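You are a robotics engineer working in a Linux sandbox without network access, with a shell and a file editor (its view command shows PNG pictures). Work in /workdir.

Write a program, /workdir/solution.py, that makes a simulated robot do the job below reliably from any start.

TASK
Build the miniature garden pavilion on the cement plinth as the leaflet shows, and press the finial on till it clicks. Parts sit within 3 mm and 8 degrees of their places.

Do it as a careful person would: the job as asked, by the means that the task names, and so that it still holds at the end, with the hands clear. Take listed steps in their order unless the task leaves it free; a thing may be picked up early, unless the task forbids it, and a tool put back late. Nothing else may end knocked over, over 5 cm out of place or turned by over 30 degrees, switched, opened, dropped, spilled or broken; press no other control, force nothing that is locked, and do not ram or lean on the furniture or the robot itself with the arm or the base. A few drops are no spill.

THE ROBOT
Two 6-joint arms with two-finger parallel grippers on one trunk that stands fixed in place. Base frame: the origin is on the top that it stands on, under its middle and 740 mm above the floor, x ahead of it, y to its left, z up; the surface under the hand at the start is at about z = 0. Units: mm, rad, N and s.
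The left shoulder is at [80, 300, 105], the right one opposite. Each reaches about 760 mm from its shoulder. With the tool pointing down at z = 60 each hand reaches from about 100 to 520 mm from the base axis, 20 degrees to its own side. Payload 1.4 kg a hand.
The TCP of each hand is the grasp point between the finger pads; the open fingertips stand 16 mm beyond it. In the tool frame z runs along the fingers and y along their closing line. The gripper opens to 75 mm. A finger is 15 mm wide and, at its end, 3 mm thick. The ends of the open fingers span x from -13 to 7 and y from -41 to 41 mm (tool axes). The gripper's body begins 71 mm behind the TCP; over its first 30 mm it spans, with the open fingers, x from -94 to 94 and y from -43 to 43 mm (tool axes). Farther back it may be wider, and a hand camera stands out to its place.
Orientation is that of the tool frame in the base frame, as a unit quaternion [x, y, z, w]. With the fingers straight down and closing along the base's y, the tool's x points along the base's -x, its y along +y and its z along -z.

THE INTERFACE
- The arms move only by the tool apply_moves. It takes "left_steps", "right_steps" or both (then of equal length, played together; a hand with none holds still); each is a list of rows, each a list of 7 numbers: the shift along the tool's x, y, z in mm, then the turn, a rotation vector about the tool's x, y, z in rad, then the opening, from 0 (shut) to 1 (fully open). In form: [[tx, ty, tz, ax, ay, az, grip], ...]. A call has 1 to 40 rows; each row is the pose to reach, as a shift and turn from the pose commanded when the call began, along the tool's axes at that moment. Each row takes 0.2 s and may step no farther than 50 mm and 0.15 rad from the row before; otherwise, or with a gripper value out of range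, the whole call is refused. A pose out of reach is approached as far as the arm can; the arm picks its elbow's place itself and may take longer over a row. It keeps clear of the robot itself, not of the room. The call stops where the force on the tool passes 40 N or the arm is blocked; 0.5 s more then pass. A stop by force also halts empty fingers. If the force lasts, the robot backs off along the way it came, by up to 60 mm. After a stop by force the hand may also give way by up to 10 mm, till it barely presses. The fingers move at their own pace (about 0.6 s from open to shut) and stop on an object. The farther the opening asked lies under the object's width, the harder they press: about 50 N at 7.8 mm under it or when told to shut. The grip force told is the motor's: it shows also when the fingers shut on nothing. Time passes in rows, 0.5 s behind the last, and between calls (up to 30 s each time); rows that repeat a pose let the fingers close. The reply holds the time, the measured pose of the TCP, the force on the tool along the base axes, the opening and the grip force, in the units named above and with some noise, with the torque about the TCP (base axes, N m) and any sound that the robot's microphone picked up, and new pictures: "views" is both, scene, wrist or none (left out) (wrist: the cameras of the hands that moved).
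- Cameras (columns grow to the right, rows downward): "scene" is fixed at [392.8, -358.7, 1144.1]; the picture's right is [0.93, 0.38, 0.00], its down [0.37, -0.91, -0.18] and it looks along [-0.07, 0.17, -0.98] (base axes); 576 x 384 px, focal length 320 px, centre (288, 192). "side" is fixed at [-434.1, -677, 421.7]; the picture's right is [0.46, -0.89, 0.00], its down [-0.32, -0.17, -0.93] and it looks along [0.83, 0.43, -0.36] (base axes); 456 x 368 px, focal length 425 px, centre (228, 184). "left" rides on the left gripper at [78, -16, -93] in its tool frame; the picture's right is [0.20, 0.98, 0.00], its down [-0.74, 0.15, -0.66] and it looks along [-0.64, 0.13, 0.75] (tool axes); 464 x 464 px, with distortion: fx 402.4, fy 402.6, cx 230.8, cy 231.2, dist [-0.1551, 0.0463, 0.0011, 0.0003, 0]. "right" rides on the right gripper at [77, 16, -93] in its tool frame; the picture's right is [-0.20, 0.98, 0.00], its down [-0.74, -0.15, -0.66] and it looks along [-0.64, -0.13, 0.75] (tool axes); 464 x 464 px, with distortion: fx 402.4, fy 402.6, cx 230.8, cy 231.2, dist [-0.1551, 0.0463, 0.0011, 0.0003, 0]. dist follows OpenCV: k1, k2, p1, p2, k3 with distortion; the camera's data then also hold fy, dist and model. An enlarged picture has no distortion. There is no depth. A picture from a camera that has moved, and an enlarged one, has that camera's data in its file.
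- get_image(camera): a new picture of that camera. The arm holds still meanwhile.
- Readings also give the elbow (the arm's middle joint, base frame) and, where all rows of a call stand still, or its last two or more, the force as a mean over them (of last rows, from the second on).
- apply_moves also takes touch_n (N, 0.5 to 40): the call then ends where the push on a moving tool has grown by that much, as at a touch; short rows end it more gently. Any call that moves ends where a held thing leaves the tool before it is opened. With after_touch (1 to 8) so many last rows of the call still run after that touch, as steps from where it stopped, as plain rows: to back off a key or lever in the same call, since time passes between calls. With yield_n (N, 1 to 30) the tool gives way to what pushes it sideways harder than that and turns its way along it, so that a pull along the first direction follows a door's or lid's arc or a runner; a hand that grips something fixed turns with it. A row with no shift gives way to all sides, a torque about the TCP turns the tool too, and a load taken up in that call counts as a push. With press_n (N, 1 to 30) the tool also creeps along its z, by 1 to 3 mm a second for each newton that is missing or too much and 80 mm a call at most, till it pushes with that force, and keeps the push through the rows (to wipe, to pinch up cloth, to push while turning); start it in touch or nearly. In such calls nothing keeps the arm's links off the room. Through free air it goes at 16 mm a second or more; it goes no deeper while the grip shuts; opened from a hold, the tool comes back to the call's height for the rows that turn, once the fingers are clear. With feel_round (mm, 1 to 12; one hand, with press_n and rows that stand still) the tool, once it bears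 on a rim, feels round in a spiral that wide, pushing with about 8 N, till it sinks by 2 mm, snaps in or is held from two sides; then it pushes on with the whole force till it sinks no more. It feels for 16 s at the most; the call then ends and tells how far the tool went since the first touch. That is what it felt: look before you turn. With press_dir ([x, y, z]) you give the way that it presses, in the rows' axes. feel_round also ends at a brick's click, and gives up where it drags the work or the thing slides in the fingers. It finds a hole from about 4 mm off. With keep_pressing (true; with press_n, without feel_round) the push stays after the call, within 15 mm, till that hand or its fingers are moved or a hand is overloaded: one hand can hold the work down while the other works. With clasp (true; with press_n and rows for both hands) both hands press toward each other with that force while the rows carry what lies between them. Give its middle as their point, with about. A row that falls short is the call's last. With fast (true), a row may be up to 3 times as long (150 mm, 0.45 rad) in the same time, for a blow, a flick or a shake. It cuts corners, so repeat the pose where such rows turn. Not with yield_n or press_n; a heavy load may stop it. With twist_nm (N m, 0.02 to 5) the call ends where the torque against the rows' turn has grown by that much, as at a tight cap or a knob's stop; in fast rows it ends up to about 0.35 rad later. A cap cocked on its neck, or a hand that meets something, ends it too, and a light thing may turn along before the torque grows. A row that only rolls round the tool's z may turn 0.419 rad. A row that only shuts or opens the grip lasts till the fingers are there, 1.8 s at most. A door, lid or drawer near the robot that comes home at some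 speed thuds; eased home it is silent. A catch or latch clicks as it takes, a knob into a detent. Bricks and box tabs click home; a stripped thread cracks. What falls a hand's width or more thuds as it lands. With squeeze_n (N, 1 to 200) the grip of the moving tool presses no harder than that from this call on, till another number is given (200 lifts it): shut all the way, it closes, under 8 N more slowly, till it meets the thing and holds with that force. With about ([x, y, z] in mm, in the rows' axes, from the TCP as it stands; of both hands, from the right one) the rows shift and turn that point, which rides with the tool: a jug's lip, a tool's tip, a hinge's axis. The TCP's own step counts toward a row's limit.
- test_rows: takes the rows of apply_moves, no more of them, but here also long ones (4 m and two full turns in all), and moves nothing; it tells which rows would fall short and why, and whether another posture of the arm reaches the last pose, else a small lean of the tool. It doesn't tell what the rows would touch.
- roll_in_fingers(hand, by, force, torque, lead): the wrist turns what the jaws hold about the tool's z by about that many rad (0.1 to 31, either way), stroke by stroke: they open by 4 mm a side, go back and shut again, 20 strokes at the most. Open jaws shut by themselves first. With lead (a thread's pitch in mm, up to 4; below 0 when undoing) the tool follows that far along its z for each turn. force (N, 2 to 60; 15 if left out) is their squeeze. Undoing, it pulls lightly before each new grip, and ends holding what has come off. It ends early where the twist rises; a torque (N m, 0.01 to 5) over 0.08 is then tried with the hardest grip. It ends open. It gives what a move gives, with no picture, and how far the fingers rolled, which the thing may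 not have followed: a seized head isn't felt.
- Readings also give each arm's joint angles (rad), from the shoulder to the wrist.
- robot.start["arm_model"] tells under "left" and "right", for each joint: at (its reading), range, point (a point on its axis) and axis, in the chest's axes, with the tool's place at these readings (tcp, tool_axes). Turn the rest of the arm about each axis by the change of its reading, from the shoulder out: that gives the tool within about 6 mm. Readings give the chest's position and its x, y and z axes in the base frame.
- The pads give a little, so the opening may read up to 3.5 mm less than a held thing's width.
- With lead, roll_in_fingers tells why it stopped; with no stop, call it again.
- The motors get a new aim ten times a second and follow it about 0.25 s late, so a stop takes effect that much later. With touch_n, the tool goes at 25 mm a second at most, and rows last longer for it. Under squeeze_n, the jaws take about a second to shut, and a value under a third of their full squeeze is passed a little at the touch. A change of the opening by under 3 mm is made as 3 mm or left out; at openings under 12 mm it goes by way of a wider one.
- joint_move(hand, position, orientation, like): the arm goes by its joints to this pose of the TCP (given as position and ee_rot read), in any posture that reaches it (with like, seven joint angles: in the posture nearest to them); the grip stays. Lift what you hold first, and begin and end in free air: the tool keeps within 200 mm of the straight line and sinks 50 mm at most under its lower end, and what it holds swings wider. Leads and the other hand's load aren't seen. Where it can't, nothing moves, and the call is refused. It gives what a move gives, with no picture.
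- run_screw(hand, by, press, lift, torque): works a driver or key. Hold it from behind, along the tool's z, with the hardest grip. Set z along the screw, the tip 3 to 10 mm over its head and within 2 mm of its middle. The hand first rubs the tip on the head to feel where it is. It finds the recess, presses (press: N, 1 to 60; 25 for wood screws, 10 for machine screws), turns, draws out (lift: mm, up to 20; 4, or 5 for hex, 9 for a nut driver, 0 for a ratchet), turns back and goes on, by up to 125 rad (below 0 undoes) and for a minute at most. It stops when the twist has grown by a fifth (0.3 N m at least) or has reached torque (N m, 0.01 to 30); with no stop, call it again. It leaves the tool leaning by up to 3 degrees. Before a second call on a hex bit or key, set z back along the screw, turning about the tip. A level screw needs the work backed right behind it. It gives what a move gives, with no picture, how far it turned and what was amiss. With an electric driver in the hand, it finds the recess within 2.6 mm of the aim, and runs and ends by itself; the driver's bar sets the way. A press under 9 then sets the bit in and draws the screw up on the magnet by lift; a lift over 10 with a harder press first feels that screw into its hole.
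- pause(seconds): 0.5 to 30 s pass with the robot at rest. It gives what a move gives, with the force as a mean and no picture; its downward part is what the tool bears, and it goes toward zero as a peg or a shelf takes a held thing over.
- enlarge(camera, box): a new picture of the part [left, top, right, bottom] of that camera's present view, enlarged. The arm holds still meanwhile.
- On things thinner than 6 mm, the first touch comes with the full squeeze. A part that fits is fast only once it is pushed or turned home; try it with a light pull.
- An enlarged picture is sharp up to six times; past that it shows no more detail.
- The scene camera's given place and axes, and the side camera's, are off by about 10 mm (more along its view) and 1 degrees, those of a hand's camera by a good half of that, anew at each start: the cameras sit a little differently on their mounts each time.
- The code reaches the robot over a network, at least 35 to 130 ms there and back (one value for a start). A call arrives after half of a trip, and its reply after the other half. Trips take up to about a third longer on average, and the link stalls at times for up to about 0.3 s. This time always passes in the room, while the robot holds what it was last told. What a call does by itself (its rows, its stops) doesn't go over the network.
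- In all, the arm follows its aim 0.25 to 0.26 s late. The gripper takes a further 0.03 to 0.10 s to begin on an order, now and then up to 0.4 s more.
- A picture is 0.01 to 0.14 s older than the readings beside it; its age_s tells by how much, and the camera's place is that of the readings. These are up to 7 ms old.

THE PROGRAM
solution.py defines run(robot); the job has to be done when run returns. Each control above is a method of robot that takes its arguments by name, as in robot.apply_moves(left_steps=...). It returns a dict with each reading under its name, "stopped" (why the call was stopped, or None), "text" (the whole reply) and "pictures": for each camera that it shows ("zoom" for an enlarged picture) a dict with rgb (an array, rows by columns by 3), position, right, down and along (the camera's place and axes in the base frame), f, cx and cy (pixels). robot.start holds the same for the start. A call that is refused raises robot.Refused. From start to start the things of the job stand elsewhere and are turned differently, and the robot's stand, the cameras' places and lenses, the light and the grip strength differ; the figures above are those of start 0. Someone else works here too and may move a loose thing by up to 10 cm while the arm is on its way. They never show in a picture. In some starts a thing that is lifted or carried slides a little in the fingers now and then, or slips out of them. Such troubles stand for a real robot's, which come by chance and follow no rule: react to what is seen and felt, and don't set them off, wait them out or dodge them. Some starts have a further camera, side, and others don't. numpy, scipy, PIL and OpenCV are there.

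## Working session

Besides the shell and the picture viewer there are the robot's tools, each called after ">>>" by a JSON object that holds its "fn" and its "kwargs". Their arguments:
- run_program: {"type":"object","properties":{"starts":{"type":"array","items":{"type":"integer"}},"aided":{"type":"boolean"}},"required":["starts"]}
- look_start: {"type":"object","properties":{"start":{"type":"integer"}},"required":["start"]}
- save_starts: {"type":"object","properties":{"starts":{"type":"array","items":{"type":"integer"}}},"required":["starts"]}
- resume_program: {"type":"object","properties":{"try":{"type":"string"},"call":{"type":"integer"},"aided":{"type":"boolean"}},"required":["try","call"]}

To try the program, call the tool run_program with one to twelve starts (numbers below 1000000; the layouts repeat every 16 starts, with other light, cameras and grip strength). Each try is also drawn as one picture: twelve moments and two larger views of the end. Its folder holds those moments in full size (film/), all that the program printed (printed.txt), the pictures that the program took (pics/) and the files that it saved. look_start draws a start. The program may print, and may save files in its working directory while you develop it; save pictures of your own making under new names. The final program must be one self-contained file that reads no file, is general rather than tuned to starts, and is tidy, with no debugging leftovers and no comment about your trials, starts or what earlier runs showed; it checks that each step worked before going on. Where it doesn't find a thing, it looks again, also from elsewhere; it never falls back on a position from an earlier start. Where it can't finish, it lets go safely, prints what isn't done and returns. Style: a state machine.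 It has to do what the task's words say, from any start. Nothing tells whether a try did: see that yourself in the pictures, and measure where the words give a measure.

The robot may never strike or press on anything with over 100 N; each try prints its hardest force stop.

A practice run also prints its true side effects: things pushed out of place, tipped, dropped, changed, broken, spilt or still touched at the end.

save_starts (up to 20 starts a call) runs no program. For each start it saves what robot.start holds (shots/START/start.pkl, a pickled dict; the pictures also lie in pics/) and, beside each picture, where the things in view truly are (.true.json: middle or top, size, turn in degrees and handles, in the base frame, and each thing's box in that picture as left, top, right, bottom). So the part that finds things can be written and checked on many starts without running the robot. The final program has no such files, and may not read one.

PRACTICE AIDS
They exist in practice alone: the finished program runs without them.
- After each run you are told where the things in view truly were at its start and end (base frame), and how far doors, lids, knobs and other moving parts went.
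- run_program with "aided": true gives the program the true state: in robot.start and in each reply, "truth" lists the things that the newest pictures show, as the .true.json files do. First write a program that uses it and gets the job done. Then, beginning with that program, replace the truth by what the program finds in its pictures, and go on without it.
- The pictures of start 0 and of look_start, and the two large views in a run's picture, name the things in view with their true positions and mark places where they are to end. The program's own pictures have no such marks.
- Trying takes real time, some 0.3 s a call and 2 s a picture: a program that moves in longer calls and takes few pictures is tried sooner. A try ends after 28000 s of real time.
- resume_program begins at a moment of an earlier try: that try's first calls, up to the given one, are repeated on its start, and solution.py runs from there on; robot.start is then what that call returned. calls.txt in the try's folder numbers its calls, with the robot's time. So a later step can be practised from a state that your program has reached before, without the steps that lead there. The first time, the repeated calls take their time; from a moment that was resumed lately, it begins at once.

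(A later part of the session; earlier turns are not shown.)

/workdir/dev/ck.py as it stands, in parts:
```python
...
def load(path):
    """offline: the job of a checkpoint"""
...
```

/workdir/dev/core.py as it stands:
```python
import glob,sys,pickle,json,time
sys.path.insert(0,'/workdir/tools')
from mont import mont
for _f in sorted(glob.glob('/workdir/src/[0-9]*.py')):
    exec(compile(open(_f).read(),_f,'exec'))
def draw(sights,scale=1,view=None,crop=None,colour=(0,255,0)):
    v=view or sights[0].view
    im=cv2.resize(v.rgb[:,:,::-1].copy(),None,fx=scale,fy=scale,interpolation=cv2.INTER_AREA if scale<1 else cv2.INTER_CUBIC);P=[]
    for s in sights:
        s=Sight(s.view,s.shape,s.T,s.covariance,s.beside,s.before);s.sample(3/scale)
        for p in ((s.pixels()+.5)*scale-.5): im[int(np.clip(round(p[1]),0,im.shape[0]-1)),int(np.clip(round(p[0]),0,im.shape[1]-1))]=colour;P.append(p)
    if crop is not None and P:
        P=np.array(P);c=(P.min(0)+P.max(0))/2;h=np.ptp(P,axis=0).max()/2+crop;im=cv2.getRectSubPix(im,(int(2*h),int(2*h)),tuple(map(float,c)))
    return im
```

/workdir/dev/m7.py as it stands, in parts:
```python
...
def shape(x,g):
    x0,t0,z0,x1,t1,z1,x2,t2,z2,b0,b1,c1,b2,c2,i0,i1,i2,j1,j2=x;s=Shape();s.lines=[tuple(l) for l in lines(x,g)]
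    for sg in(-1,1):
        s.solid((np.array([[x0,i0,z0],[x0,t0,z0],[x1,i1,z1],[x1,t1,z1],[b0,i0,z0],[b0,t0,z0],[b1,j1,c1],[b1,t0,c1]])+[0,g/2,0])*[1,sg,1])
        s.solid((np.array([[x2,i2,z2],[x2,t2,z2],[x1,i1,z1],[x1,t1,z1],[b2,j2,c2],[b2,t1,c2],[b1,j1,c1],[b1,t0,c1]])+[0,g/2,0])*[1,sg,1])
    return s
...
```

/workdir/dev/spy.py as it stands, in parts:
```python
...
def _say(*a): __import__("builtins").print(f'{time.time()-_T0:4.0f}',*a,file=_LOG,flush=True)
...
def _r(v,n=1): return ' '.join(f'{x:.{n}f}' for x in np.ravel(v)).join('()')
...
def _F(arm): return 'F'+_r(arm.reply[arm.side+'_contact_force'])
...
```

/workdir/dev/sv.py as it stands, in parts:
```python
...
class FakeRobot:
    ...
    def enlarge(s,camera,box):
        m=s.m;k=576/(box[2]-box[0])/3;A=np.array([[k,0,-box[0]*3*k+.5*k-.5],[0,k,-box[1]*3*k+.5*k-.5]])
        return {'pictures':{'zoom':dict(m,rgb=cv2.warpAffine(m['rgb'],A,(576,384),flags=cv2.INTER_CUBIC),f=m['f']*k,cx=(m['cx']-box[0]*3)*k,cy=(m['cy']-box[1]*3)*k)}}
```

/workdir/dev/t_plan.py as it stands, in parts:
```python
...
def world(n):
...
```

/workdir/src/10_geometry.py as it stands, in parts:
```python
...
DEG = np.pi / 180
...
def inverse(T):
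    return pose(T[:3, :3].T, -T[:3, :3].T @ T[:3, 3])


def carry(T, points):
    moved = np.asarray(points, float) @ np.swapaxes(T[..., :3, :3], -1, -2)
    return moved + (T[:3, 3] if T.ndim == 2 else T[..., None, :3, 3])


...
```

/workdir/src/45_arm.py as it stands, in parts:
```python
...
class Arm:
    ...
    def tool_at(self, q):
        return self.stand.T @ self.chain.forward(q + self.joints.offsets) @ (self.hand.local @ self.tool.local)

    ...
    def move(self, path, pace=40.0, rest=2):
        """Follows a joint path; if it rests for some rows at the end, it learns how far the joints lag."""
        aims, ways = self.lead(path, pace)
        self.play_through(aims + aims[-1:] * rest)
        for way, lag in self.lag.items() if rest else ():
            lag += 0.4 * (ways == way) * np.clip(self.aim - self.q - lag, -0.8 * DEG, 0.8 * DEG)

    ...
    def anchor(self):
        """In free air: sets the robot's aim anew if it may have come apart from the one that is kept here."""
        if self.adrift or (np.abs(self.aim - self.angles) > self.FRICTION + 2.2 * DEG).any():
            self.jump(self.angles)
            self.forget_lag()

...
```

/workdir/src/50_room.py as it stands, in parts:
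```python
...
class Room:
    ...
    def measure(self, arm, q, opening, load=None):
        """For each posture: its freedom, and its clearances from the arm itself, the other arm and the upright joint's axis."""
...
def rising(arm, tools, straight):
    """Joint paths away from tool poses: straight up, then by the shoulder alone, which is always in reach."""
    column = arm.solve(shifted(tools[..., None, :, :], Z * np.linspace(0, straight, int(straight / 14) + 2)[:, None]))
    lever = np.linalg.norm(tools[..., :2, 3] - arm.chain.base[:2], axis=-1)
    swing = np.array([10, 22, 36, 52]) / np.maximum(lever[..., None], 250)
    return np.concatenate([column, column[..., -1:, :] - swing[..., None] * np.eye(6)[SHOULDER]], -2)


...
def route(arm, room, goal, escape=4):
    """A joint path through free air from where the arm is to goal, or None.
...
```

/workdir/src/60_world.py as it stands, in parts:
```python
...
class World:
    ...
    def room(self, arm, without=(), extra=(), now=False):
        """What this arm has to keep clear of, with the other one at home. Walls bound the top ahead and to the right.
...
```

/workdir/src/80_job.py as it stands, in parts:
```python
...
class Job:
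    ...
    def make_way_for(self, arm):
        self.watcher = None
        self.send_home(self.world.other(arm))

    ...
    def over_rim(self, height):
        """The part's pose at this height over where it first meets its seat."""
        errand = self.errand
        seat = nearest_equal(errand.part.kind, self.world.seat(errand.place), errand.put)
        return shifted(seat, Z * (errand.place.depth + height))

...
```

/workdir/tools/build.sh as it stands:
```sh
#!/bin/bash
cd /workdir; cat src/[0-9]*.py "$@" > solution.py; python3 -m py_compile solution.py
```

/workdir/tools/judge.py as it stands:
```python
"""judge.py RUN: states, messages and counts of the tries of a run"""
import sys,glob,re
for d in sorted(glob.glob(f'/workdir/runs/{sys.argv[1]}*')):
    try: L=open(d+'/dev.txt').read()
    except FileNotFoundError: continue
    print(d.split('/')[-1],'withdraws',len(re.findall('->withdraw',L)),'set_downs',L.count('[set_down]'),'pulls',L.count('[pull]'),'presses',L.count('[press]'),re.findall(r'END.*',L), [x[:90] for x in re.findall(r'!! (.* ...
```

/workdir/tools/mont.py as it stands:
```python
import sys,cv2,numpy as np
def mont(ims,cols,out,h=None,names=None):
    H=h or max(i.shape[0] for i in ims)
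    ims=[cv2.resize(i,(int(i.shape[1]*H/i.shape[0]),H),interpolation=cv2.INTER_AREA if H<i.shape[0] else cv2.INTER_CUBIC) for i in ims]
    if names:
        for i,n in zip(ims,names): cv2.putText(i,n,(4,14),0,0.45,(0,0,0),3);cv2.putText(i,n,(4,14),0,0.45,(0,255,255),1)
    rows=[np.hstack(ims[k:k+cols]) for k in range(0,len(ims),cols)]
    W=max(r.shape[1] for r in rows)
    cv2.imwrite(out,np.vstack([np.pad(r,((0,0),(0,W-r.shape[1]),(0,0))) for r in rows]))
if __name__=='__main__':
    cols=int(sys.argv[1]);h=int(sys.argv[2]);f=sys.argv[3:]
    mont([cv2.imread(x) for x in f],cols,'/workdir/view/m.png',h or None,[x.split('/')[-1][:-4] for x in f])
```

```bash
cd /workdir; python3 tools/judge.py 048; sed -n '/\[bring\]/,$p' runs/048_start141/dev.txt | cut -c1-140 | grep -v "picture moved" | head -90
```

```text
048_start128 withdraws 0 set_downs 1 pulls 4 presses 1 ['END 1008 calls 1 tries rss 452'] []
048_start129 withdraws 2 set_downs 0 pulls 0 presses 1 ['END 834 calls 1 tries rss 442'] []
048_start131 withdraws 0 set_downs 1 pulls 0 presses 1 ['END 957 calls 1 tries rss 445'] []
048_start132 withdraws 3 set_downs 2 pulls 0 presses 0 ['END 1338 calls 21 tries rss 438'] ["apply_moves None {'right hand out of reach, approached as far as the arm can': 'row 6 (row"]
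048_start134 withdraws 0 set_downs 2 pulls 0 presses 2 ['END 1106 calls 1 tries rss 450'] ['apply_moves stopped in row 3 (right hand): the arm was blocked (hand on something outside)']
048_start135 withdraws 0 set_downs 1 pulls 0 presses 1 ['END 991 calls 1 tries rss 441'] []
048_start139 withdraws 4 set_downs 0 pulls 2 presses 1 ['END 1049 calls 1 tries rss 454'] []
048_start141 withdraws 0 set_downs 0 pulls 0 presses 0 ['END 222 calls 21 tries rss 463'] ['apply_moves stopped in row 5 (right hand): the held thing left the tool; the commanded pos']
  82 [bring] t=100 call=105 rss 390
  85     v23 plinth False m0.05 n352 (0.50 0.45)
  85     v23 step block m0.96 n100 s0 (0.0 0.2 0.5 -0.1 -0.0 0.0)
  85 >> bring: the plinth is not where it was
  85 [recover] t=106 call=107 rss 390
  87   grip 0 45.2
  87   !! apply_moves stopped in row 5 (right hand): the held thing left the tool; the commanded pose is now the measured one {}
  87 >> recover: the right arm was stopped: stopped in row 5 (right hand): the held thing left the tool; the commanded pose is now the measu
  87 [recover] t=111 call=110 rss 390
  88   grip 0 0.0
  89 [trace] t=116 call=113 rss 390
  89   grip 75.0 75.0
  92     v24 plinth False m0.15 n319 (0.71 0.47)
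  92     v24 parts holder m0.82 n46 s1 (0.1 1.2 0.8 0.1 0.1 -0.1)
  92     v24 step block m0.84 n66 s9 (-16.1 -9.5 -5.0 -0.1 -0.4 5.5)
  92    find step block True (265.6 -70.5 11.4) yaw -95 lean 0
  95     v25 plinth False m0.21 n433 (0.76 0.45)
  95     v25 parts holder m0.89 n72 s0 (-0.1 0.1 -0.5 0.0 -0.1 -0.0)
  95     v25 step block m0.86 n29 s0 (-0.6 1.3 -1.3 -0.0 0.5 0.4)
  97     v26 plinth False m0.25 n338 (0.63 0.50)
  97     v26 parts holder m0.81 n52 s2 (-0.8 -1.4 0.1 -0.1 0.1 0.1)
  97     v26 step block m0.91 n33 s0 (-0.3 0.1 0.2 0.2 -0.0 0.1)
  99     v27 plinth False m0.25 n271 (0.73 0.49)
  99     v27 parts holder m0.82 n44 s1 (0.5 0.6 -0.2 0.0 -0.0 -0.0)
  99     v27 step block m0.85 n39 s0 (0.2 0.1 -0.1 0.4 -0.1 0.0)
  99 [choose] t=138 call=122 rss 390
  99 [choose] t=138 call=122 rss 398
 102 >> choose: neither hand can bring the step block to its place
 102 [recover] t=138 call=122 rss 398
 102 [survey] t=138 call=122 rss 398
 112     v29 leaflet m0.92 n287 s14 (0.2 -0.2 4.0 0.6 0.3 -0.0)
 112     v29 plinth False m0.15 n523 (0.98 0.53)
 114     v29 plinth m0.92 n516 s1 (-2.0 0.0 -1.5 -0.3 0.4 -0.0)
 114    find plinth True (421.1 -84.5 15.0) yaw -101 lean 0
 114     v29 parts holder m0.90 n227 s0 (0.2 -0.1 0.1 -0.1 -0.0 0.0)
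 114     v29 large roof m0.92 n226 s0 (-0.1 0.0 0.7 -0.1 -0.0 -0.0)
 114     v29 beam frame m0.91 n267 s0 (-0.0 -0.0 -0.0 -0.0 -0.0 -0.0)
 114     v29 small roof m0.89 n131 s0 (-0.0 0.0 0.3 -0.0 0.0 0.0)
 114     v29 miniature table m0.97 n36 s0 (-0.2 0.3 -0.1 -0.0 -0.0 -0.2)
 116     v29 finial m0.68 n22 s0 (0.0 -0.0 -0.0 -0.0 0.0 -0.0)
 116     v29 drum stool m0.70 n29 s0 (0.2 0.1 0.0 -0.0 0.0 -0.8)
 116     v29 drum stool m0.73 n29 s0 (0.2 0.1 0.0 -0.0 0.0 0.6)
 116 [choose] t=154 call=135 rss 402
 117 >> choose: neither hand can bring the step block to its place
 117 [recover] t=154 call=135 rss 402
 117 [survey] t=154 call=135 rss 402
 129     v31 leaflet m0.90 n287 s16 (0.0 -0.1 3.3 0.6 0.3 -0.0)
 129     v31 plinth m0.92 n517 s1 (-0.1 0.2 -0.9 -0.1 0.0 -0.0)
 129     v31 parts holder m0.90 n228 s0 (0.1 -0.0 0.1 -0.0 -0.0 -0.0)
 129     v31 large roof m0.92 n226 s0 (-0.1 0.0 0.5 -0.0 -0.0 -0.0)
 129     v31 beam frame m0.92 n266 s0 (-0.0 -0.0 -0.0 -0.0 -0.0 -0.0)
 130     v31 small roof m0.89 n131 s0 (-0.0 0.1 0.2 -0.0 0.0 -0.0)
 130     v31 miniature table m0.97 n36 s0 (-0.1 0.1 -0.0 -0.0 -0.0 -0.2)
 132     v31 finial m0.62 n22 s0 (0.0 0.0 -0.0 -0.0 0.0 -0.0)
 132     v31 drum stool m0.71 n29 s0 (0.1 0.1 0.0 -0.0 0.0 -0.6)
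 132     v31 drum stool m0.76 n29 s0 (0.1 0.1 0.0 -0.0 0.0 0.6)
 132 [choose] t=176 call=149 rss 440
 135 >> choose: neither hand can bring the step block to its place
 135 [recover] t=176 call=149 rss 440
 135 [survey] t=176 call=149 rss 440
 146     v33 leaflet m0.89 n287 s17 (-0.1 -0.0 2.8 0.5 0.3 -0.0)
 146     v33 plinth m0.92 n516 s1 (-0.1 0.1 -0.7 -0.1 0.0 0.0)
 146     v33 parts holder m0.90 n228 s0 (0.1 -0.0 0.1 -0.0 -0.0 -0.0)
 146     v33 large roof m0.92 n226 s0 (-0.1 0.0 0.4 -0.0 -0.0 -0.0)
 146     v33 beam frame m0.92 n266 s0 (-0.0 0.0 -0.0 -0.0 -0.0 -0.0)
 146     v33 small roof m0.89 n131 s0 (-0.0 0.0 0.2 -0.0 0.0 0.0)
 146     v33 miniature table m0.97 n36 s0 (-0.1 0.1 -0.0 -0.0 -0.0 -0.1)
 147     v33 finial m0.61 n22 s0 (0.0 0.0 -0.0 -0.0 0.0 -0.0)
 147     v33 drum stool m0.70 n29 s0 (0.1 0.1 0.0 -0.0 0.0 -0.5)
 147     v33 drum stool m0.75 n29 s0 (0.1 0.1 0.0 -0.0 0.0 0.8)
 147 [choose] t=197 call=163 rss 444
 149 >> choose: neither hand can bring the step block to its place
 149 [recover] t=197 call=163 rss 444
 149 [survey] t=197 call=163 rss 444
 160     v35 leaflet m0.88 n287 s17 (-0.1 0.0 2.5 0.5 0.3 0.0)
 160     v35 plinth m0.92 n515 s1 (-0.1 0.1 -0.6 -0.0 0.0 -0.0)
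 160     v35 parts holder m0.90 n228 s0 (0.1 -0.0 0.1 -0.0 -0.0 -0.0)
 160     v35 large roof m0.92 n226 s0 (-0.1 0.0 0.3 -0.0 -0.0 -0.0)
 160     v35 beam frame m0.92 n266 s0 (-0.0 -0.0 -0.0 -0.0 -0.0 -0.0)
 160     v35 small roof m0.89 n131 s0 (-0.0 0.0 0.1 -0.0 0.0 -0.0)
 160     v35 miniature table m0.97 n36 s0 (-0.1 0.1 -0.0 -0.0 -0.0 -0.1)
 161     v35 finial m0.73 n22 s0 (0.0 -0.0 -0.0 -0.0 0.0 -0.0)
 161     v35 drum stool m0.69 n29 s0 (0.1 0.0 0.0 -0.0 0.0 -0.5)
 161     v35 drum stool m0.75 n29 s0 (0.1 0.0 0.0 -0.0 0.0 0.6)
 161 [choose] t=217 call=177 rss 456
 163 >> choose: neither hand can bring the step block to its place
 163 [recover] t=217 call=177 rss 456
 163 [survey] t=217 call=177 rss 456
 175     v37 leaflet m0.86 n287 s17 (-0.1 0.0 2.2 0.5 0.3 0.0)
 176     v37 plinth m0.91 n515 s1 (-0.1 0.1 -0.5 -0.0 0.0 -0.0)
```

View /workdir/runs/048_start141/film.png

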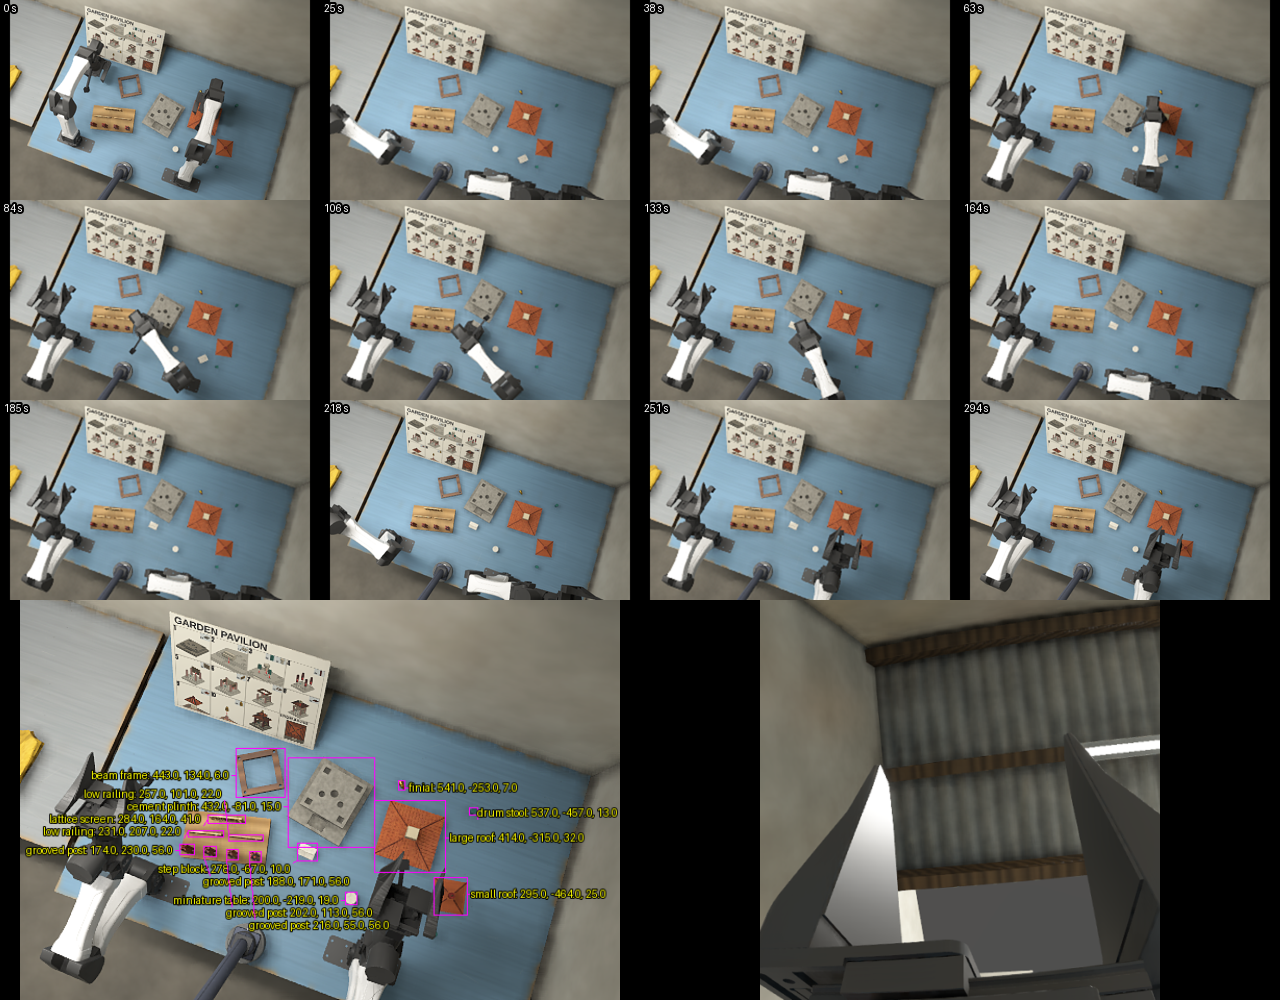

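```bash
cd /workdir && n=$(grep -n "errand large roof" runs/048_start132/dev.txt | head -1 | cut -d: -f1); sed -n "$((n-25)),$((n+95))p" runs/048_start132/dev.txt | cut -c1-140 | grep -v "picture moved\|grooved post"
```

```text
 741     v312 beam frame m0.80 n361 s0 (0.1 0.0 -0.0 -0.0 0.0 -0.0)
 741   hover ->dip call=824 (-0.5 -0.2 3.5 -0.1 -0.1 -0.0) F(1.2 0.5 0.5) runups 6 aim (0.0 0.0)
 743     v313 plinth m0.88 n152 s0 (0.2 -0.1 0.1 -0.0 -0.0 0.0)
 744     v313 beam frame m0.79 n364 s1 (0.0 0.0 0.0 0.0 -0.0 -0.0)
 744   dip ->sink call=826 (0.8 1.1 -7.2 -0.2 0.7 -0.4) F(-0.6 2.1 0.1) 
 747     v314 plinth m0.87 n150 s0 (-0.2 0.0 0.0 0.0 0.0 -0.0)
 747     v314 beam frame m0.81 n360 s1 (0.1 0.1 -0.0 0.0 -0.1 -0.0)
 747   sink ->release call=828 (0.4 0.8 -7.7 0.1 -0.1 0.1) F(1.9 -4.1 2.6) 
 749   grip 28 27.9
 749 [check] t=1108 call=831 rss 438
 750     v315 plinth m0.82 n119 s0 (-0.2 -0.2 0.1 0.0 0.0 0.0)
 750     v315 beam frame m0.79 n311 s0 (-0.2 0.3 0.5 -0.1 0.0 -0.1)
 750 >> The beam frame is in its place.
 750   checked (0.4 -0.0 0.4 0.0 0.1 -0.0) at (297.5 -116.8 116.1)
 750 [choose] t=1108 call=832 rss 438
 751   errand large roof right tilt 30 hold (0.0 0.0 50.0) cost 7.3 drop 0 place (0.0 0.0 114.0)
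 751 [pick] t=1108 call=832 rss 438
 753   grip 52 51.9
 755     v316 large roof m0.89 n191 s7 (-1.3 -0.9 -0.1 -0.0 0.4 -0.1)
 756     v317 large roof m0.89 n197 s2 (-0.1 -0.5 0.0 -0.0 0.1 0.0)
 757     v318 large roof m0.89 n184 s2 (0.3 0.5 -0.0 0.0 0.0 0.1)
 758      runup (-0.37 -0.23 0.26 0.06 -0.57 -0.48) (-1.5 -0.3 -0.5)
 758     v319 large roof m0.87 n176 s5 (0.1 -0.6 -0.1 0.0 0.0 -0.0)
 759      runup (-0.04 -0.10 0.41 -0.56 -0.07 -0.06) (0.2 -0.1 -1.0)
 760     v320 large roof m0.90 n187 s1 (0.2 0.2 -0.0 0.0 0.0 0.0)
 760   around (0.3 -0.1 0.9 -0.0 -0.1 -0.1) runups 2
 761   grip 0 29.6
 763     v321 large roof m0.86 n169 s0 (0.3 0.0 0.1 0.1 -0.0 -0.1)
 763 [bring] t=1139 call=848 rss 438
 768     v322 large roof m0.74 n169 s0 (0.0 0.0 -0.0 -0.0 -0.0 -0.1)
 771     v323 large roof m0.74 n170 s0 (0.1 -0.1 -0.0 -0.0 -0.0 -0.0)
 772   grip 75.0 75.0
 775     v324 plinth False m0.38 n278 (0.51 0.25)
 777     v325 plinth False m0.46 n296 (0.56 0.16)
 778     v326 plinth m0.59 n151 s2 (-4.5 5.5 -0.7 0.1 0.0 0.8)
 779     v327 plinth m0.61 n176 s0 (0.1 -0.0 -0.3 0.0 0.0 -0.1)
 779     v327 beam frame False m0.07 n145 (0.59 0.00)
 779     v327 large roof m0.77 n176 s2 (0.4 0.3 -0.8 0.1 0.1 0.1)
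 780     v328 large roof m0.75 n168 s0 (-0.0 -0.0 0.1 -0.0 -0.0 -0.0)
 780   watcher (-219 274 87) own (-35 -125 62)
 782      runup (-0.11 0.24 0.64 0.52 0.11 0.12) (-2.8 -2.8 -5.0)
 782     v329 plinth m0.59 n180 s0 (0.0 0.1 -0.0 0.0 0.0 0.0)
 782     v329 beam frame None m0.04 n53 (0.07 0.00)
 782     v329 large roof m0.75 n182 s6 (-0.0 -0.9 0.7 0.0 0.1 0.0)
 783     v330 large roof m0.66 n168 s0 (-0.1 0.0 0.1 0.0 -0.1 0.0)
 784      runup (0.13 0.04 0.15 0.35 0.17 0.24) (-1.9 -0.8 -1.4)
 785     v331 plinth m0.59 n181 s1 (0.1 0.3 -0.1 0.0 0.0 0.0)
 785     v331 beam frame None m0.08 n54 (0.14 0.05)
 785     v331 large roof m0.77 n182 s0 (-0.1 -0.2 0.0 -0.0 0.0 0.0)
 786     v332 large roof m0.70 n169 s0 (-0.1 0.0 0.1 0.0 -0.0 -0.0)
 787      runup (0.10 0.13 -0.11 0.31 0.20 0.48) (-1.0 -0.4 -0.5)
 788     v333 plinth m0.58 n179 s1 (0.0 0.2 -0.1 0.0 0.0 0.0)
 788     v333 beam frame None m0.11 n55 (0.15 0.05)
 788     v333 large roof m0.76 n182 s1 (0.1 -0.3 0.0 -0.0 0.0 0.0)
 788     v334 large roof m0.67 n170 s1 (-0.1 0.0 0.1 -0.0 -0.1 0.0)
 790      runup (0.23 0.19 -0.11 0.29 0.04 -0.02) (-1.2 0.5 -0.6)
 790     v335 plinth m0.58 n178 s1 (0.0 0.2 -0.0 0.0 0.0 0.0)
 790     v335 beam frame None m0.10 n53 (0.13 0.07)
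 791     v335 large roof m0.75 n183 s0 (-0.0 -0.2 0.1 -0.0 0.0 -0.0)
 791     v336 large roof m0.70 n168 s0 (-0.0 0.0 0.1 0.0 -0.0 0.0)
 792      runup (0.13 -0.03 0.06 0.08 0.17 0.39) (-0.9 -0.1 -0.4)
 793     v337 plinth m0.57 n179 s0 (0.1 0.1 -0.0 0.0 0.0 0.0)
 793     v337 beam frame None m0.10 n55 (0.15 0.04)
 793     v337 large roof m0.75 n183 s1 (-0.1 -0.3 0.2 -0.0 0.0 0.0)
 794     v338 large roof m0.70 n168 s0 (-0.0 0.0 0.0 0.0 -0.0 0.0)
 795      runup (0.02 0.22 -0.28 0.27 -0.01 -0.18) (0.2 0.2 0.2)
 796     v339 plinth m0.58 n179 s0 (0.0 0.1 -0.0 0.0 0.0 0.0)
 796     v339 beam frame None m0.12 n55 (0.17 0.00)
 796     v339 large roof m0.76 n181 s0 (-0.1 -0.1 -0.1 -0.0 0.0 -0.0)
 796     v340 large roof m0.68 n168 s0 (-0.0 0.0 0.0 -0.0 -0.0 -0.0)
 796   hover ->dip call=880 (-0.0 0.1 3.1 -0.5 -0.4 0.2) F(0.7 -1.0 -1.1) runups 6 aim (0.0 0.0)
 798     v341 plinth m0.60 n178 s0 (-0.0 0.0 -0.0 0.0 0.0 0.0)
 798     v341 large roof m0.78 n186 s1 (-0.1 -0.3 0.1 -0.1 -0.0 0.0)
 798     v342 large roof m0.69 n168 s0 (-0.0 0.0 0.0 0.0 -0.0 -0.0)
 798   dip ->sink call=883 (0.2 -0.0 -5.4 0.4 0.5 0.4) F(0.8 -0.5 0.5) 
 800     v343 plinth m0.57 n172 s0 (-0.0 -0.0 0.0 0.0 -0.0 0.0)
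 800     v343 large roof m0.81 n192 s2 (0.2 -0.5 0.2 -0.1 -0.0 0.0)
 800     v344 large roof m0.62 n170 s0 (-0.0 0.0 0.0 0.0 -0.0 -0.0)
 800   sink ->release call=886 (0.0 -0.4 -11.0 0.1 0.1 0.2) F(3.0 1.0 0.0) 
 802   grip 41 40.6
 803 [check] t=1197 call=889 rss 438
 803     v345 plinth m0.56 n179 s0 (0.2 0.0 -0.0 0.0 0.0 0.0)
 803     v345 large roof False m0.17 n214 (1.00 0.06)
 804     v346 large roof False m0.31 n165 (0.54 0.00)
 805     v347 plinth False m0.52 n193 (0.41 0.53)
 806     v347 large roof False m0.11 n226 (1.00 0.04)
 807     v348 plinth False m0.44 n208 (0.36 0.37)
 807     v348 beam frame None m0.27 n38 (0.02 0.00)
 807     v348 large roof False m0.22 n170 (0.89 0.05)
 809     v349 plinth False m0.45 n223 (0.44 0.48)
 810     v349 beam frame None m0.09 n36 (0.05 0.14)
 810     v349 large roof False m0.24 n201 (0.87 0.08)
 810 >> The large roof is not to be seen in its place.
 810   checked (293.6 -111.3 0.0 0.1 0.2 82.4) at (293.7 -111.2 146.0)
 810 [trace] t=1211 call=897 rss 438
 812   grip 75.0 74.6
 813     v350 plinth m0.51 n235 s1 (0.6 -0.4 0.2 0.0 -0.0 0.0)
 813     v350 parts holder m0.94 n66 s0 (0.5 -0.3 -0.2 0.0 -0.0 0.0)
 819    find large roof False  
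 821     v351 plinth False m0.48 n230 (0.43 0.45)
 821     v351 parts holder m0.66 n114 s0 (-0.0 0.3 -0.3 -0.0 -0.0 -0.2)
 826    find large roof False  
```

```bash
cd /workdir && d=runs/048_start132; python3 tools/mont.py 4 450 $d/v315.jpg $d/v321.jpg $d/v322.jpg $d/v323.jpg $d/v324.jpg $d/v326.jpg $d/v327.jpg $d/v345.jpg; grep -n "SOUND" $d/dev.txt; sed -n 1,400p $d/calls.txt | tail -1 | cut -c1-200; awk 'NR>=845 && NR<=856' $d/calls.txt | cut -c1-220
```

```text
400 532.4 s test_rows
845 1134.5 s apply_moves
846 1136.0 s apply_moves
847 1138.6 s apply_moves
848 1138.7 s enlarge
849 1144.0 s apply_moves
850 1144.9 s joint_move
851 1145.1 s enlarge
852 1149.3 s apply_moves
853 1149.4 s enlarge
854 1151.2 s apply_moves
855 1156.6 s apply_moves
856 1156.7 s enlarge
```

View /workdir/view/m.png

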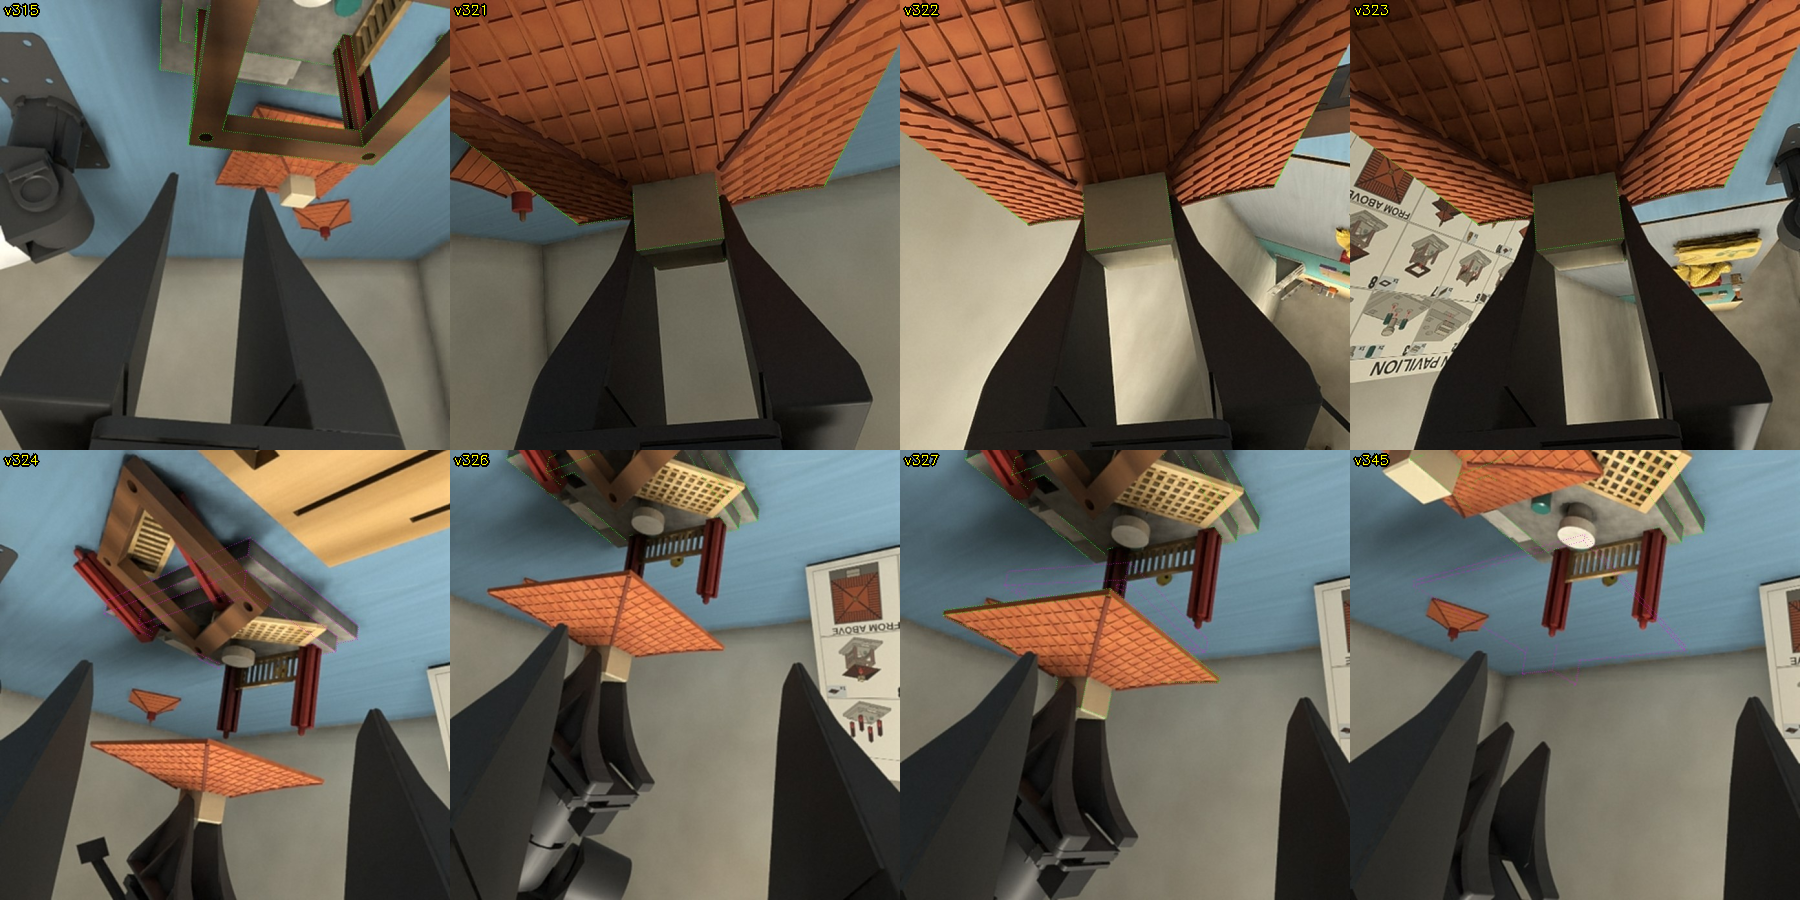

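```bash
cd /workdir && ls runs/048_start132/ck08* ; cat dev/ck.py 2>/dev/null || find . -name ck.py | head; cat > dev/p49.py <<'E'
def _probe(job):
    robot=job.robot;n=[0]
    def shot(tag):
        p=robot.enlarge(camera='scene',box=[180,90,420,330])['pictures']['zoom'];cv2.imwrite(f's{n[0]:02d}_{tag}.png',p['rgb'][:,:,::-1]);n[0]+=1
    shot('start')
    arm,part=job.errand.arm,job.errand.part
    job.make_way_for(arm);shot('way')
    goal=rising(arm, job.over_rim(5) @ inverse(part.local), 5)[-1]
    path=route(arm,job.world.room(arm,now=True),goal,4)
    _say('path',len(path))
    for q in path[::3]: _say('  q',_r(q/DEG),'roof low',_r(carry(arm.tool_at(q),arm.load())[:,2].min()),'mid',_r(carry(arm.tool_at(q)@part.local,part.shape.middle)),job.world.room(arm).measure(arm,q,arm.opening,arm.load())[0])
    arm.move(path);_say('lag',_r((arm.aim-arm.angles)/DEG),_F(arm));shot('moved')
    arm.anchor();shot('anchored')
    arm.move(rising(arm, job.over_rim(5) @ inverse(part.local), 5)[:-4:-1], 10);shot('down')
    return job.report
E
echo /workdir/runs/048_start132/ck0848_bring.pkl > resume.txt; tools/build.sh dev/spy.py dev/p49.py
```

```text
runs/048_start132/ck0807_bring.pkl
runs/048_start132/ck0831_check.pkl
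runs/048_start132/ck0832_choose.pkl
runs/048_start132/ck0832_pick.pkl
runs/048_start132/ck0848_bring.pkl
runs/048_start132/ck0889_check.pkl
runs/048_start132/ck0897_trace.pkl
from core import *
import os,types,re
def load(path):
    """offline: the job of a checkpoint"""
    src=open('/workdir/dev/spy.py').read().replace("open('dev.txt','w')","sys.stdout")
    import core
    g=vars(core)
    if '_Un' not in g: exec(src,g);g['_KEEP']=False
    path=glob.glob('/workdir/runs/'+path+'*')[0]
    robot=types.SimpleNamespace(Refused=KeyError)
    u=g['_Un'](open(path,'rb'));u.robot=robot
    job,n,first,top=u.load();robot.start=robot.first=first;job.world.top=lambda:top
    for c in [job.world.scene]+[a.camera for a in job.world.arms]: c.__dict__.setdefault('cast',np.zeros(2))
    for a in job.world.arms: a.__dict__.setdefault('adrift',False);a.__dict__.setdefault('angles',a.q)
    job.world.__dict__.setdefault('snug',False)
    return job
```

>>> {"fn": "resume_program", "kwargs": {"try": "048_start132", "call": 848}}

```text
start 132: the program ran to its end; ended at 1148 s after 7 calls; force stops 0; side effects: hut roof is still touched; picture: runs/049_start132/film.png
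truly, at the start (base frame, mm): cement plinth middle [283.0, -140.0, 15.0], turned -10.0 degrees; step block middle [170.0, -439.0, 10.0], turned 67.0 degrees; miniature table middle [490.0, -135.0, 19.0], turned -117.0 degrees; drum stool middle [548.0, -135.0, 13.0], turned 106.0 degrees; drum stool middle [588.0, -224.0, 13.0], turned 119.0 degrees; grooved post middle [178.0, 231.0, 56.0], turned -98.0 degrees; grooved post middle [169.0, 171.0, 56.0], turned -98.0 degrees; grooved post middle [161.0, 112.0, 56.0], turned -98.0 degrees; grooved post middle [152.0, 52.0, 56.0], turned -98.0 degrees; low railing middle [222.0, 189.0, 22.0], turned -98.0 degrees; low railing middle [207.0, 80.0, 22.0], turned -98.0 degrees; lattice screen middle [256.0, 128.0, 41.0], turned -98.0 degrees; beam frame middle [394.0, 159.0, 6.0], turned 81.0 degrees; large roof middle [325.0, -363.0, 32.0], turned -105.0 degrees; small roof middle [407.0, -534.0, 25.0], turned -158.0 degrees; finial middle [416.0, -206.0, 7.0], turned -64.0 degrees
truly, at the end (base frame, mm): cement plinth middle [267.0, -115.0, 15.0], turned -6.0 degrees; step block middle [259.0, -186.0, 17.0], turned -6.0 degrees; miniature table middle [268.0, -96.0, 37.0], turned 124.0 degrees; drum stool middle [295.0, -117.0, 31.0], turned 140.0 degrees; drum stool middle [237.0, -111.0, 31.0], turned 63.0 degrees; grooved post middle [310.0, -155.0, 68.0], turned 174.0 degrees; grooved post middle [222.0, -49.0, 69.0], turned -96.0 degrees; grooved post middle [135.0, -210.0, 8.0], turned 52.0 degrees; grooved post middle [322.0, -58.0, 68.0], turned 174.0 degrees; low railing middle [208.0, -96.0, 46.0], turned -108.0 degrees; low railing middle [317.0, -106.0, 47.0], turned -97.0 degrees; lattice screen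 middle [272.0, -53.0, 70.0], turned 175.0 degrees; beam frame middle [214.0, -112.0, 76.0], turned -45.0 degrees; large roof middle [280.0, -128.0, 187.0], turned -10.0 degrees; small roof middle [407.0, -534.0, 25.0], turned -158.0 degrees; finial middle [416.0, -206.0, 7.0], turned -64.0 degrees
Not put in place: large roof, small roof, finial
```

```bash
cd /workdir && cat runs/049_start132/dev.txt | cut -c1-170; python3 tools/mont.py 5 380 runs/049_start132/s0*.png; cat src/40_chain.py | sed -n 60,136p
```

```text
 419 path 40
 419   q (-9.9 -23.9 133.1 36.2 94.9 -1.8) roof low (46.8) mid (342.9 -354.9 84.8) 4
 419   q (-9.9 -27.6 133.1 36.2 94.9 -1.8) roof low (61.9) mid (343.7 -355.0 102.5) 4
 419   q (-6.2 -26.8 129.5 39.7 92.5 -6.6) roof low (75.3) mid (346.9 -332.8 114.5) 4
 419   q (-2.5 -26.0 125.9 43.2 90.0 -11.3) roof low (87.3) mid (348.1 -310.3 126.7) 4
 419   q (1.1 -25.3 122.3 46.8 87.5 -16.1) roof low (99.2) mid (347.3 -287.8 139.0) 4
 419   q (4.8 -24.5 118.7 50.3 85.0 -20.9) roof low (111.2) mid (344.5 -265.3 151.5) 4
 419   q (8.5 -23.7 115.1 53.9 82.6 -25.7) roof low (123.2) mid (339.7 -243.0 164.0) 3
 419   q (12.2 -22.9 111.6 57.4 80.1 -30.4) roof low (134.9) mid (332.9 -221.1 176.5) 4
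 419   q (15.9 -22.1 108.0 61.0 77.6 -35.2) roof low (146.5) mid (324.2 -199.7 189.1) 4
 419   q (19.6 -21.3 104.4 64.5 75.2 -40.0) roof low (157.9) mid (313.4 -179.0 201.6) 4
 419   q (23.3 -20.6 100.8 68.0 72.7 -44.8) roof low (169.2) mid (300.7 -159.1 214.2) 4
 419   q (27.0 -19.8 97.2 71.6 70.2 -49.5) roof low (180.2) mid (286.1 -140.2 226.7) 4
 419   q (29.4 -18.0 94.8 74.0 68.6 -52.7) roof low (184.1) mid (277.8 -127.0 229.4) 4
 419   q (29.4 -14.3 94.8 74.0 68.6 -52.7) roof low (172.7) mid (284.4 -123.5 212.2) 4
 423 lag (0.0 0.2 -1.3 -0.2 -1.4 -0.9) F(-2.1 -0.5 -4.0)
 425 [report] t=1148 call=855 rss 169
 425 >> Not put in place: large roof, small roof, finial
 425 END 855 calls 1 tries rss 169
        masses = [(1, (P[1] + P[2]) / 2, 1.3), (2, (P[2] + P[3]) / 2, 1.1), (3, P[4], 0.45), (4, P[5], 0.4), (5, carry(self.tool, -90 * Z), 0.7)]
        return sum(-0.00981 * kg * self.jacobian(q, carry(links[k], point))[2] * (np.arange(6) <= k) for k, point, kg in masses)

    def solve(self, T):
        """The joint angles for each pose, limits aside; NaN where it is too far."""
        wrist = T[..., :3, :3] @ self.wrist + T[..., :3, 3] - self.base
        bearing, side = np.arctan2(wrist[..., 1], wrist[..., 0]), self.axes[4, 0]
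        M = spin(Z, -bearing) @ T[..., :3, :3] @ self.tool[:3, :3].T
        pitch = np.arctan2(side * M[..., 0, 1], side * M[..., 2, 1])
        upper, fore, last = np.linalg.norm(np.diff(self.points[1:5], axis=0), axis=1)
        shoulder = self.points[1] - self.base
        out = np.hypot(wrist[..., 0], wrist[..., 1]) - shoulder[0] - last * np.sin(pitch)
        up = wrist[..., 2] - shoulder[2] - last * np.cos(pitch)
        cosine = (out ** 2 + up ** 2 - upper ** 2 - fore ** 2) / (2 * upper * fore)
        bend = np.arccos(np.where(np.abs(cosine) < 1, cosine, np.nan))
        lean = np.arctan2(out, up) - np.arctan2(fore * np.sin(bend), upper + fore * np.cos(bend))
        return np.stack([bearing * self.axes[0, 2], lean, bend - self.crook, wrapped(pitch - lean - bend + self.crook),
                         np.arccos(np.clip(M[..., 1, 1], -1, 1)),
                         np.arctan2(side * M[..., 1, 0], -side * M[..., 1, 2])], -1)

    def outreach(self, q):
        """How far the wrist stands out from the upright joint's axis; near that axis the arm would swing wildly."""
        lengths = np.linalg.norm(np.diff(self.points[1:5], axis=0), axis=1)
        leans = np.cumsum(q[..., 1:4], -1) + [0, self.crook, 0]
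        return self.points[1, 0] - self.base[0] + np.sin(leans) @ lengths

    def strain(self, q):
        """What a posture costs: little in the middle of the joints' ranges, infinity at their ends."""
        room = np.minimum(q - self.limits[:, 0], self.limits[:, 1] - q) / DEG
        room[..., ELBOW] = np.minimum(room[..., ELBOW], (q[..., ELBOW] + self.crook) / DEG / 2 - 4)
        room[..., 4] = room[..., 4] / 3 - 2
        room = np.nan_to_num(room, nan=-1)
        return np.where(room.min(-1) > 3, (12 / np.maximum(room, 3) ** 1.3).sum(-1), np.inf)

    def bones(self, q):
        """Points along the links, from the shoulder to the gripper's motor; the links are 45 mm thick around them."""
        links, P = self.links(q), self.points
        motor = carry(self.tool, self.wrist + Z * 50)
        spans = [(1, P[1], P[2], 7), (2, P[2] - 50 * X, P[3], 8), (3, P[3], P[4] - 30 * X, 3), (5, P[5], motor, 2)]
        return np.concatenate([carry(links[..., k, :, :], np.linspace(a, b, n)) for k, a, b, n in spans], -2)


FINGER_FRONT = np.array([(6.3, 0.0, 16), (6.5, 0.8, -11), (6.4, 2.9, -46), (6.4, 3.6, -58)])
FINGER_OUTSIDE = np.array([(6.3, 2.9, 16), (6.5, 7.5, -11), (6.4, 21.9, -46), (6.4, 27, -58)])
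FINGER_BACK = np.array([(-4.2, 0, 16), (-17.2, 0.1, 2.5), (-52.6, 2.5, -36), (-94, 3.6, -52)])


@lru_cache(maxsize=None)
def gripper_shape(opening):
    """The fingers, with the edges that the hand's own camera sees, and the body behind them."""
    shape = Shape().filler(rectangle(106, max(90, opening + 56), -41, 0), -101, -56)
    for side in -1, 1:
        front, outside, back = [(line + Y * opening / 2) * [1, side, 1] for line in (FINGER_FRONT, FINGER_OUTSIDE, FINGER_BACK)]
        shape.stroke(np.vstack([outside[2::-1], front[:3]])).stroke(np.vstack([front[:1], back[:3]]))
        for k in range(3):
            shape.solid(front[k:k + 2], outside[k:k + 2], back[k:k + 2], back[k:k + 2] + 3 * side * Y)
    return shape


@lru_cache(maxsize=None)
def gripper_cloud(opening, camera_side):
    """Points on the gripper and its camera, and for each the least of Room.MARGINS that it has to keep."""
    def along(line, step):
        return np.vstack([np.linspace(a, b, int(length(b - a) / step) + 2) for a, b in zip(line, line[1:])])

    def box(low, high, counts):
        grid = np.stack(np.meshgrid(*map(np.linspace, low, high, counts)), -1).reshape(-1, 3)
        return grid[((grid == low) | (grid == high)).any(1)]

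    thick = FINGER_BACK + [[0, 3, 0], [0, 5, 0], [0, 14, 0], [0, 22, 0]]
    lines = [FINGER_FRONT, FINGER_OUTSIDE, FINGER_BACK, thick, (FINGER_FRONT + FINGER_BACK) / 2, (FINGER_OUTSIDE + thick) / 2]
    finger = np.vstack([along(line, 7) for line in lines]) + Y * opening / 2
    body = box((-94, -45, -101), (12, 45, -62), (6, 5, 2))
    camera = np.vstack([carry(pose(spin(Y, -41 * DEG), (88, 0, -106)), box((-17, -17, -17), (17, 17, 17), (3, 3, 3))),
                        along(np.array([(0, 0, -115), (70, 0, -115)]), 18)])
    points = np.vstack([finger, finger * [1, -1, 1], body, camera + Y * 16 * camera_side])
    return points, (np.arange(len(points)) >= 2 * len(finger)).astype(int)
```

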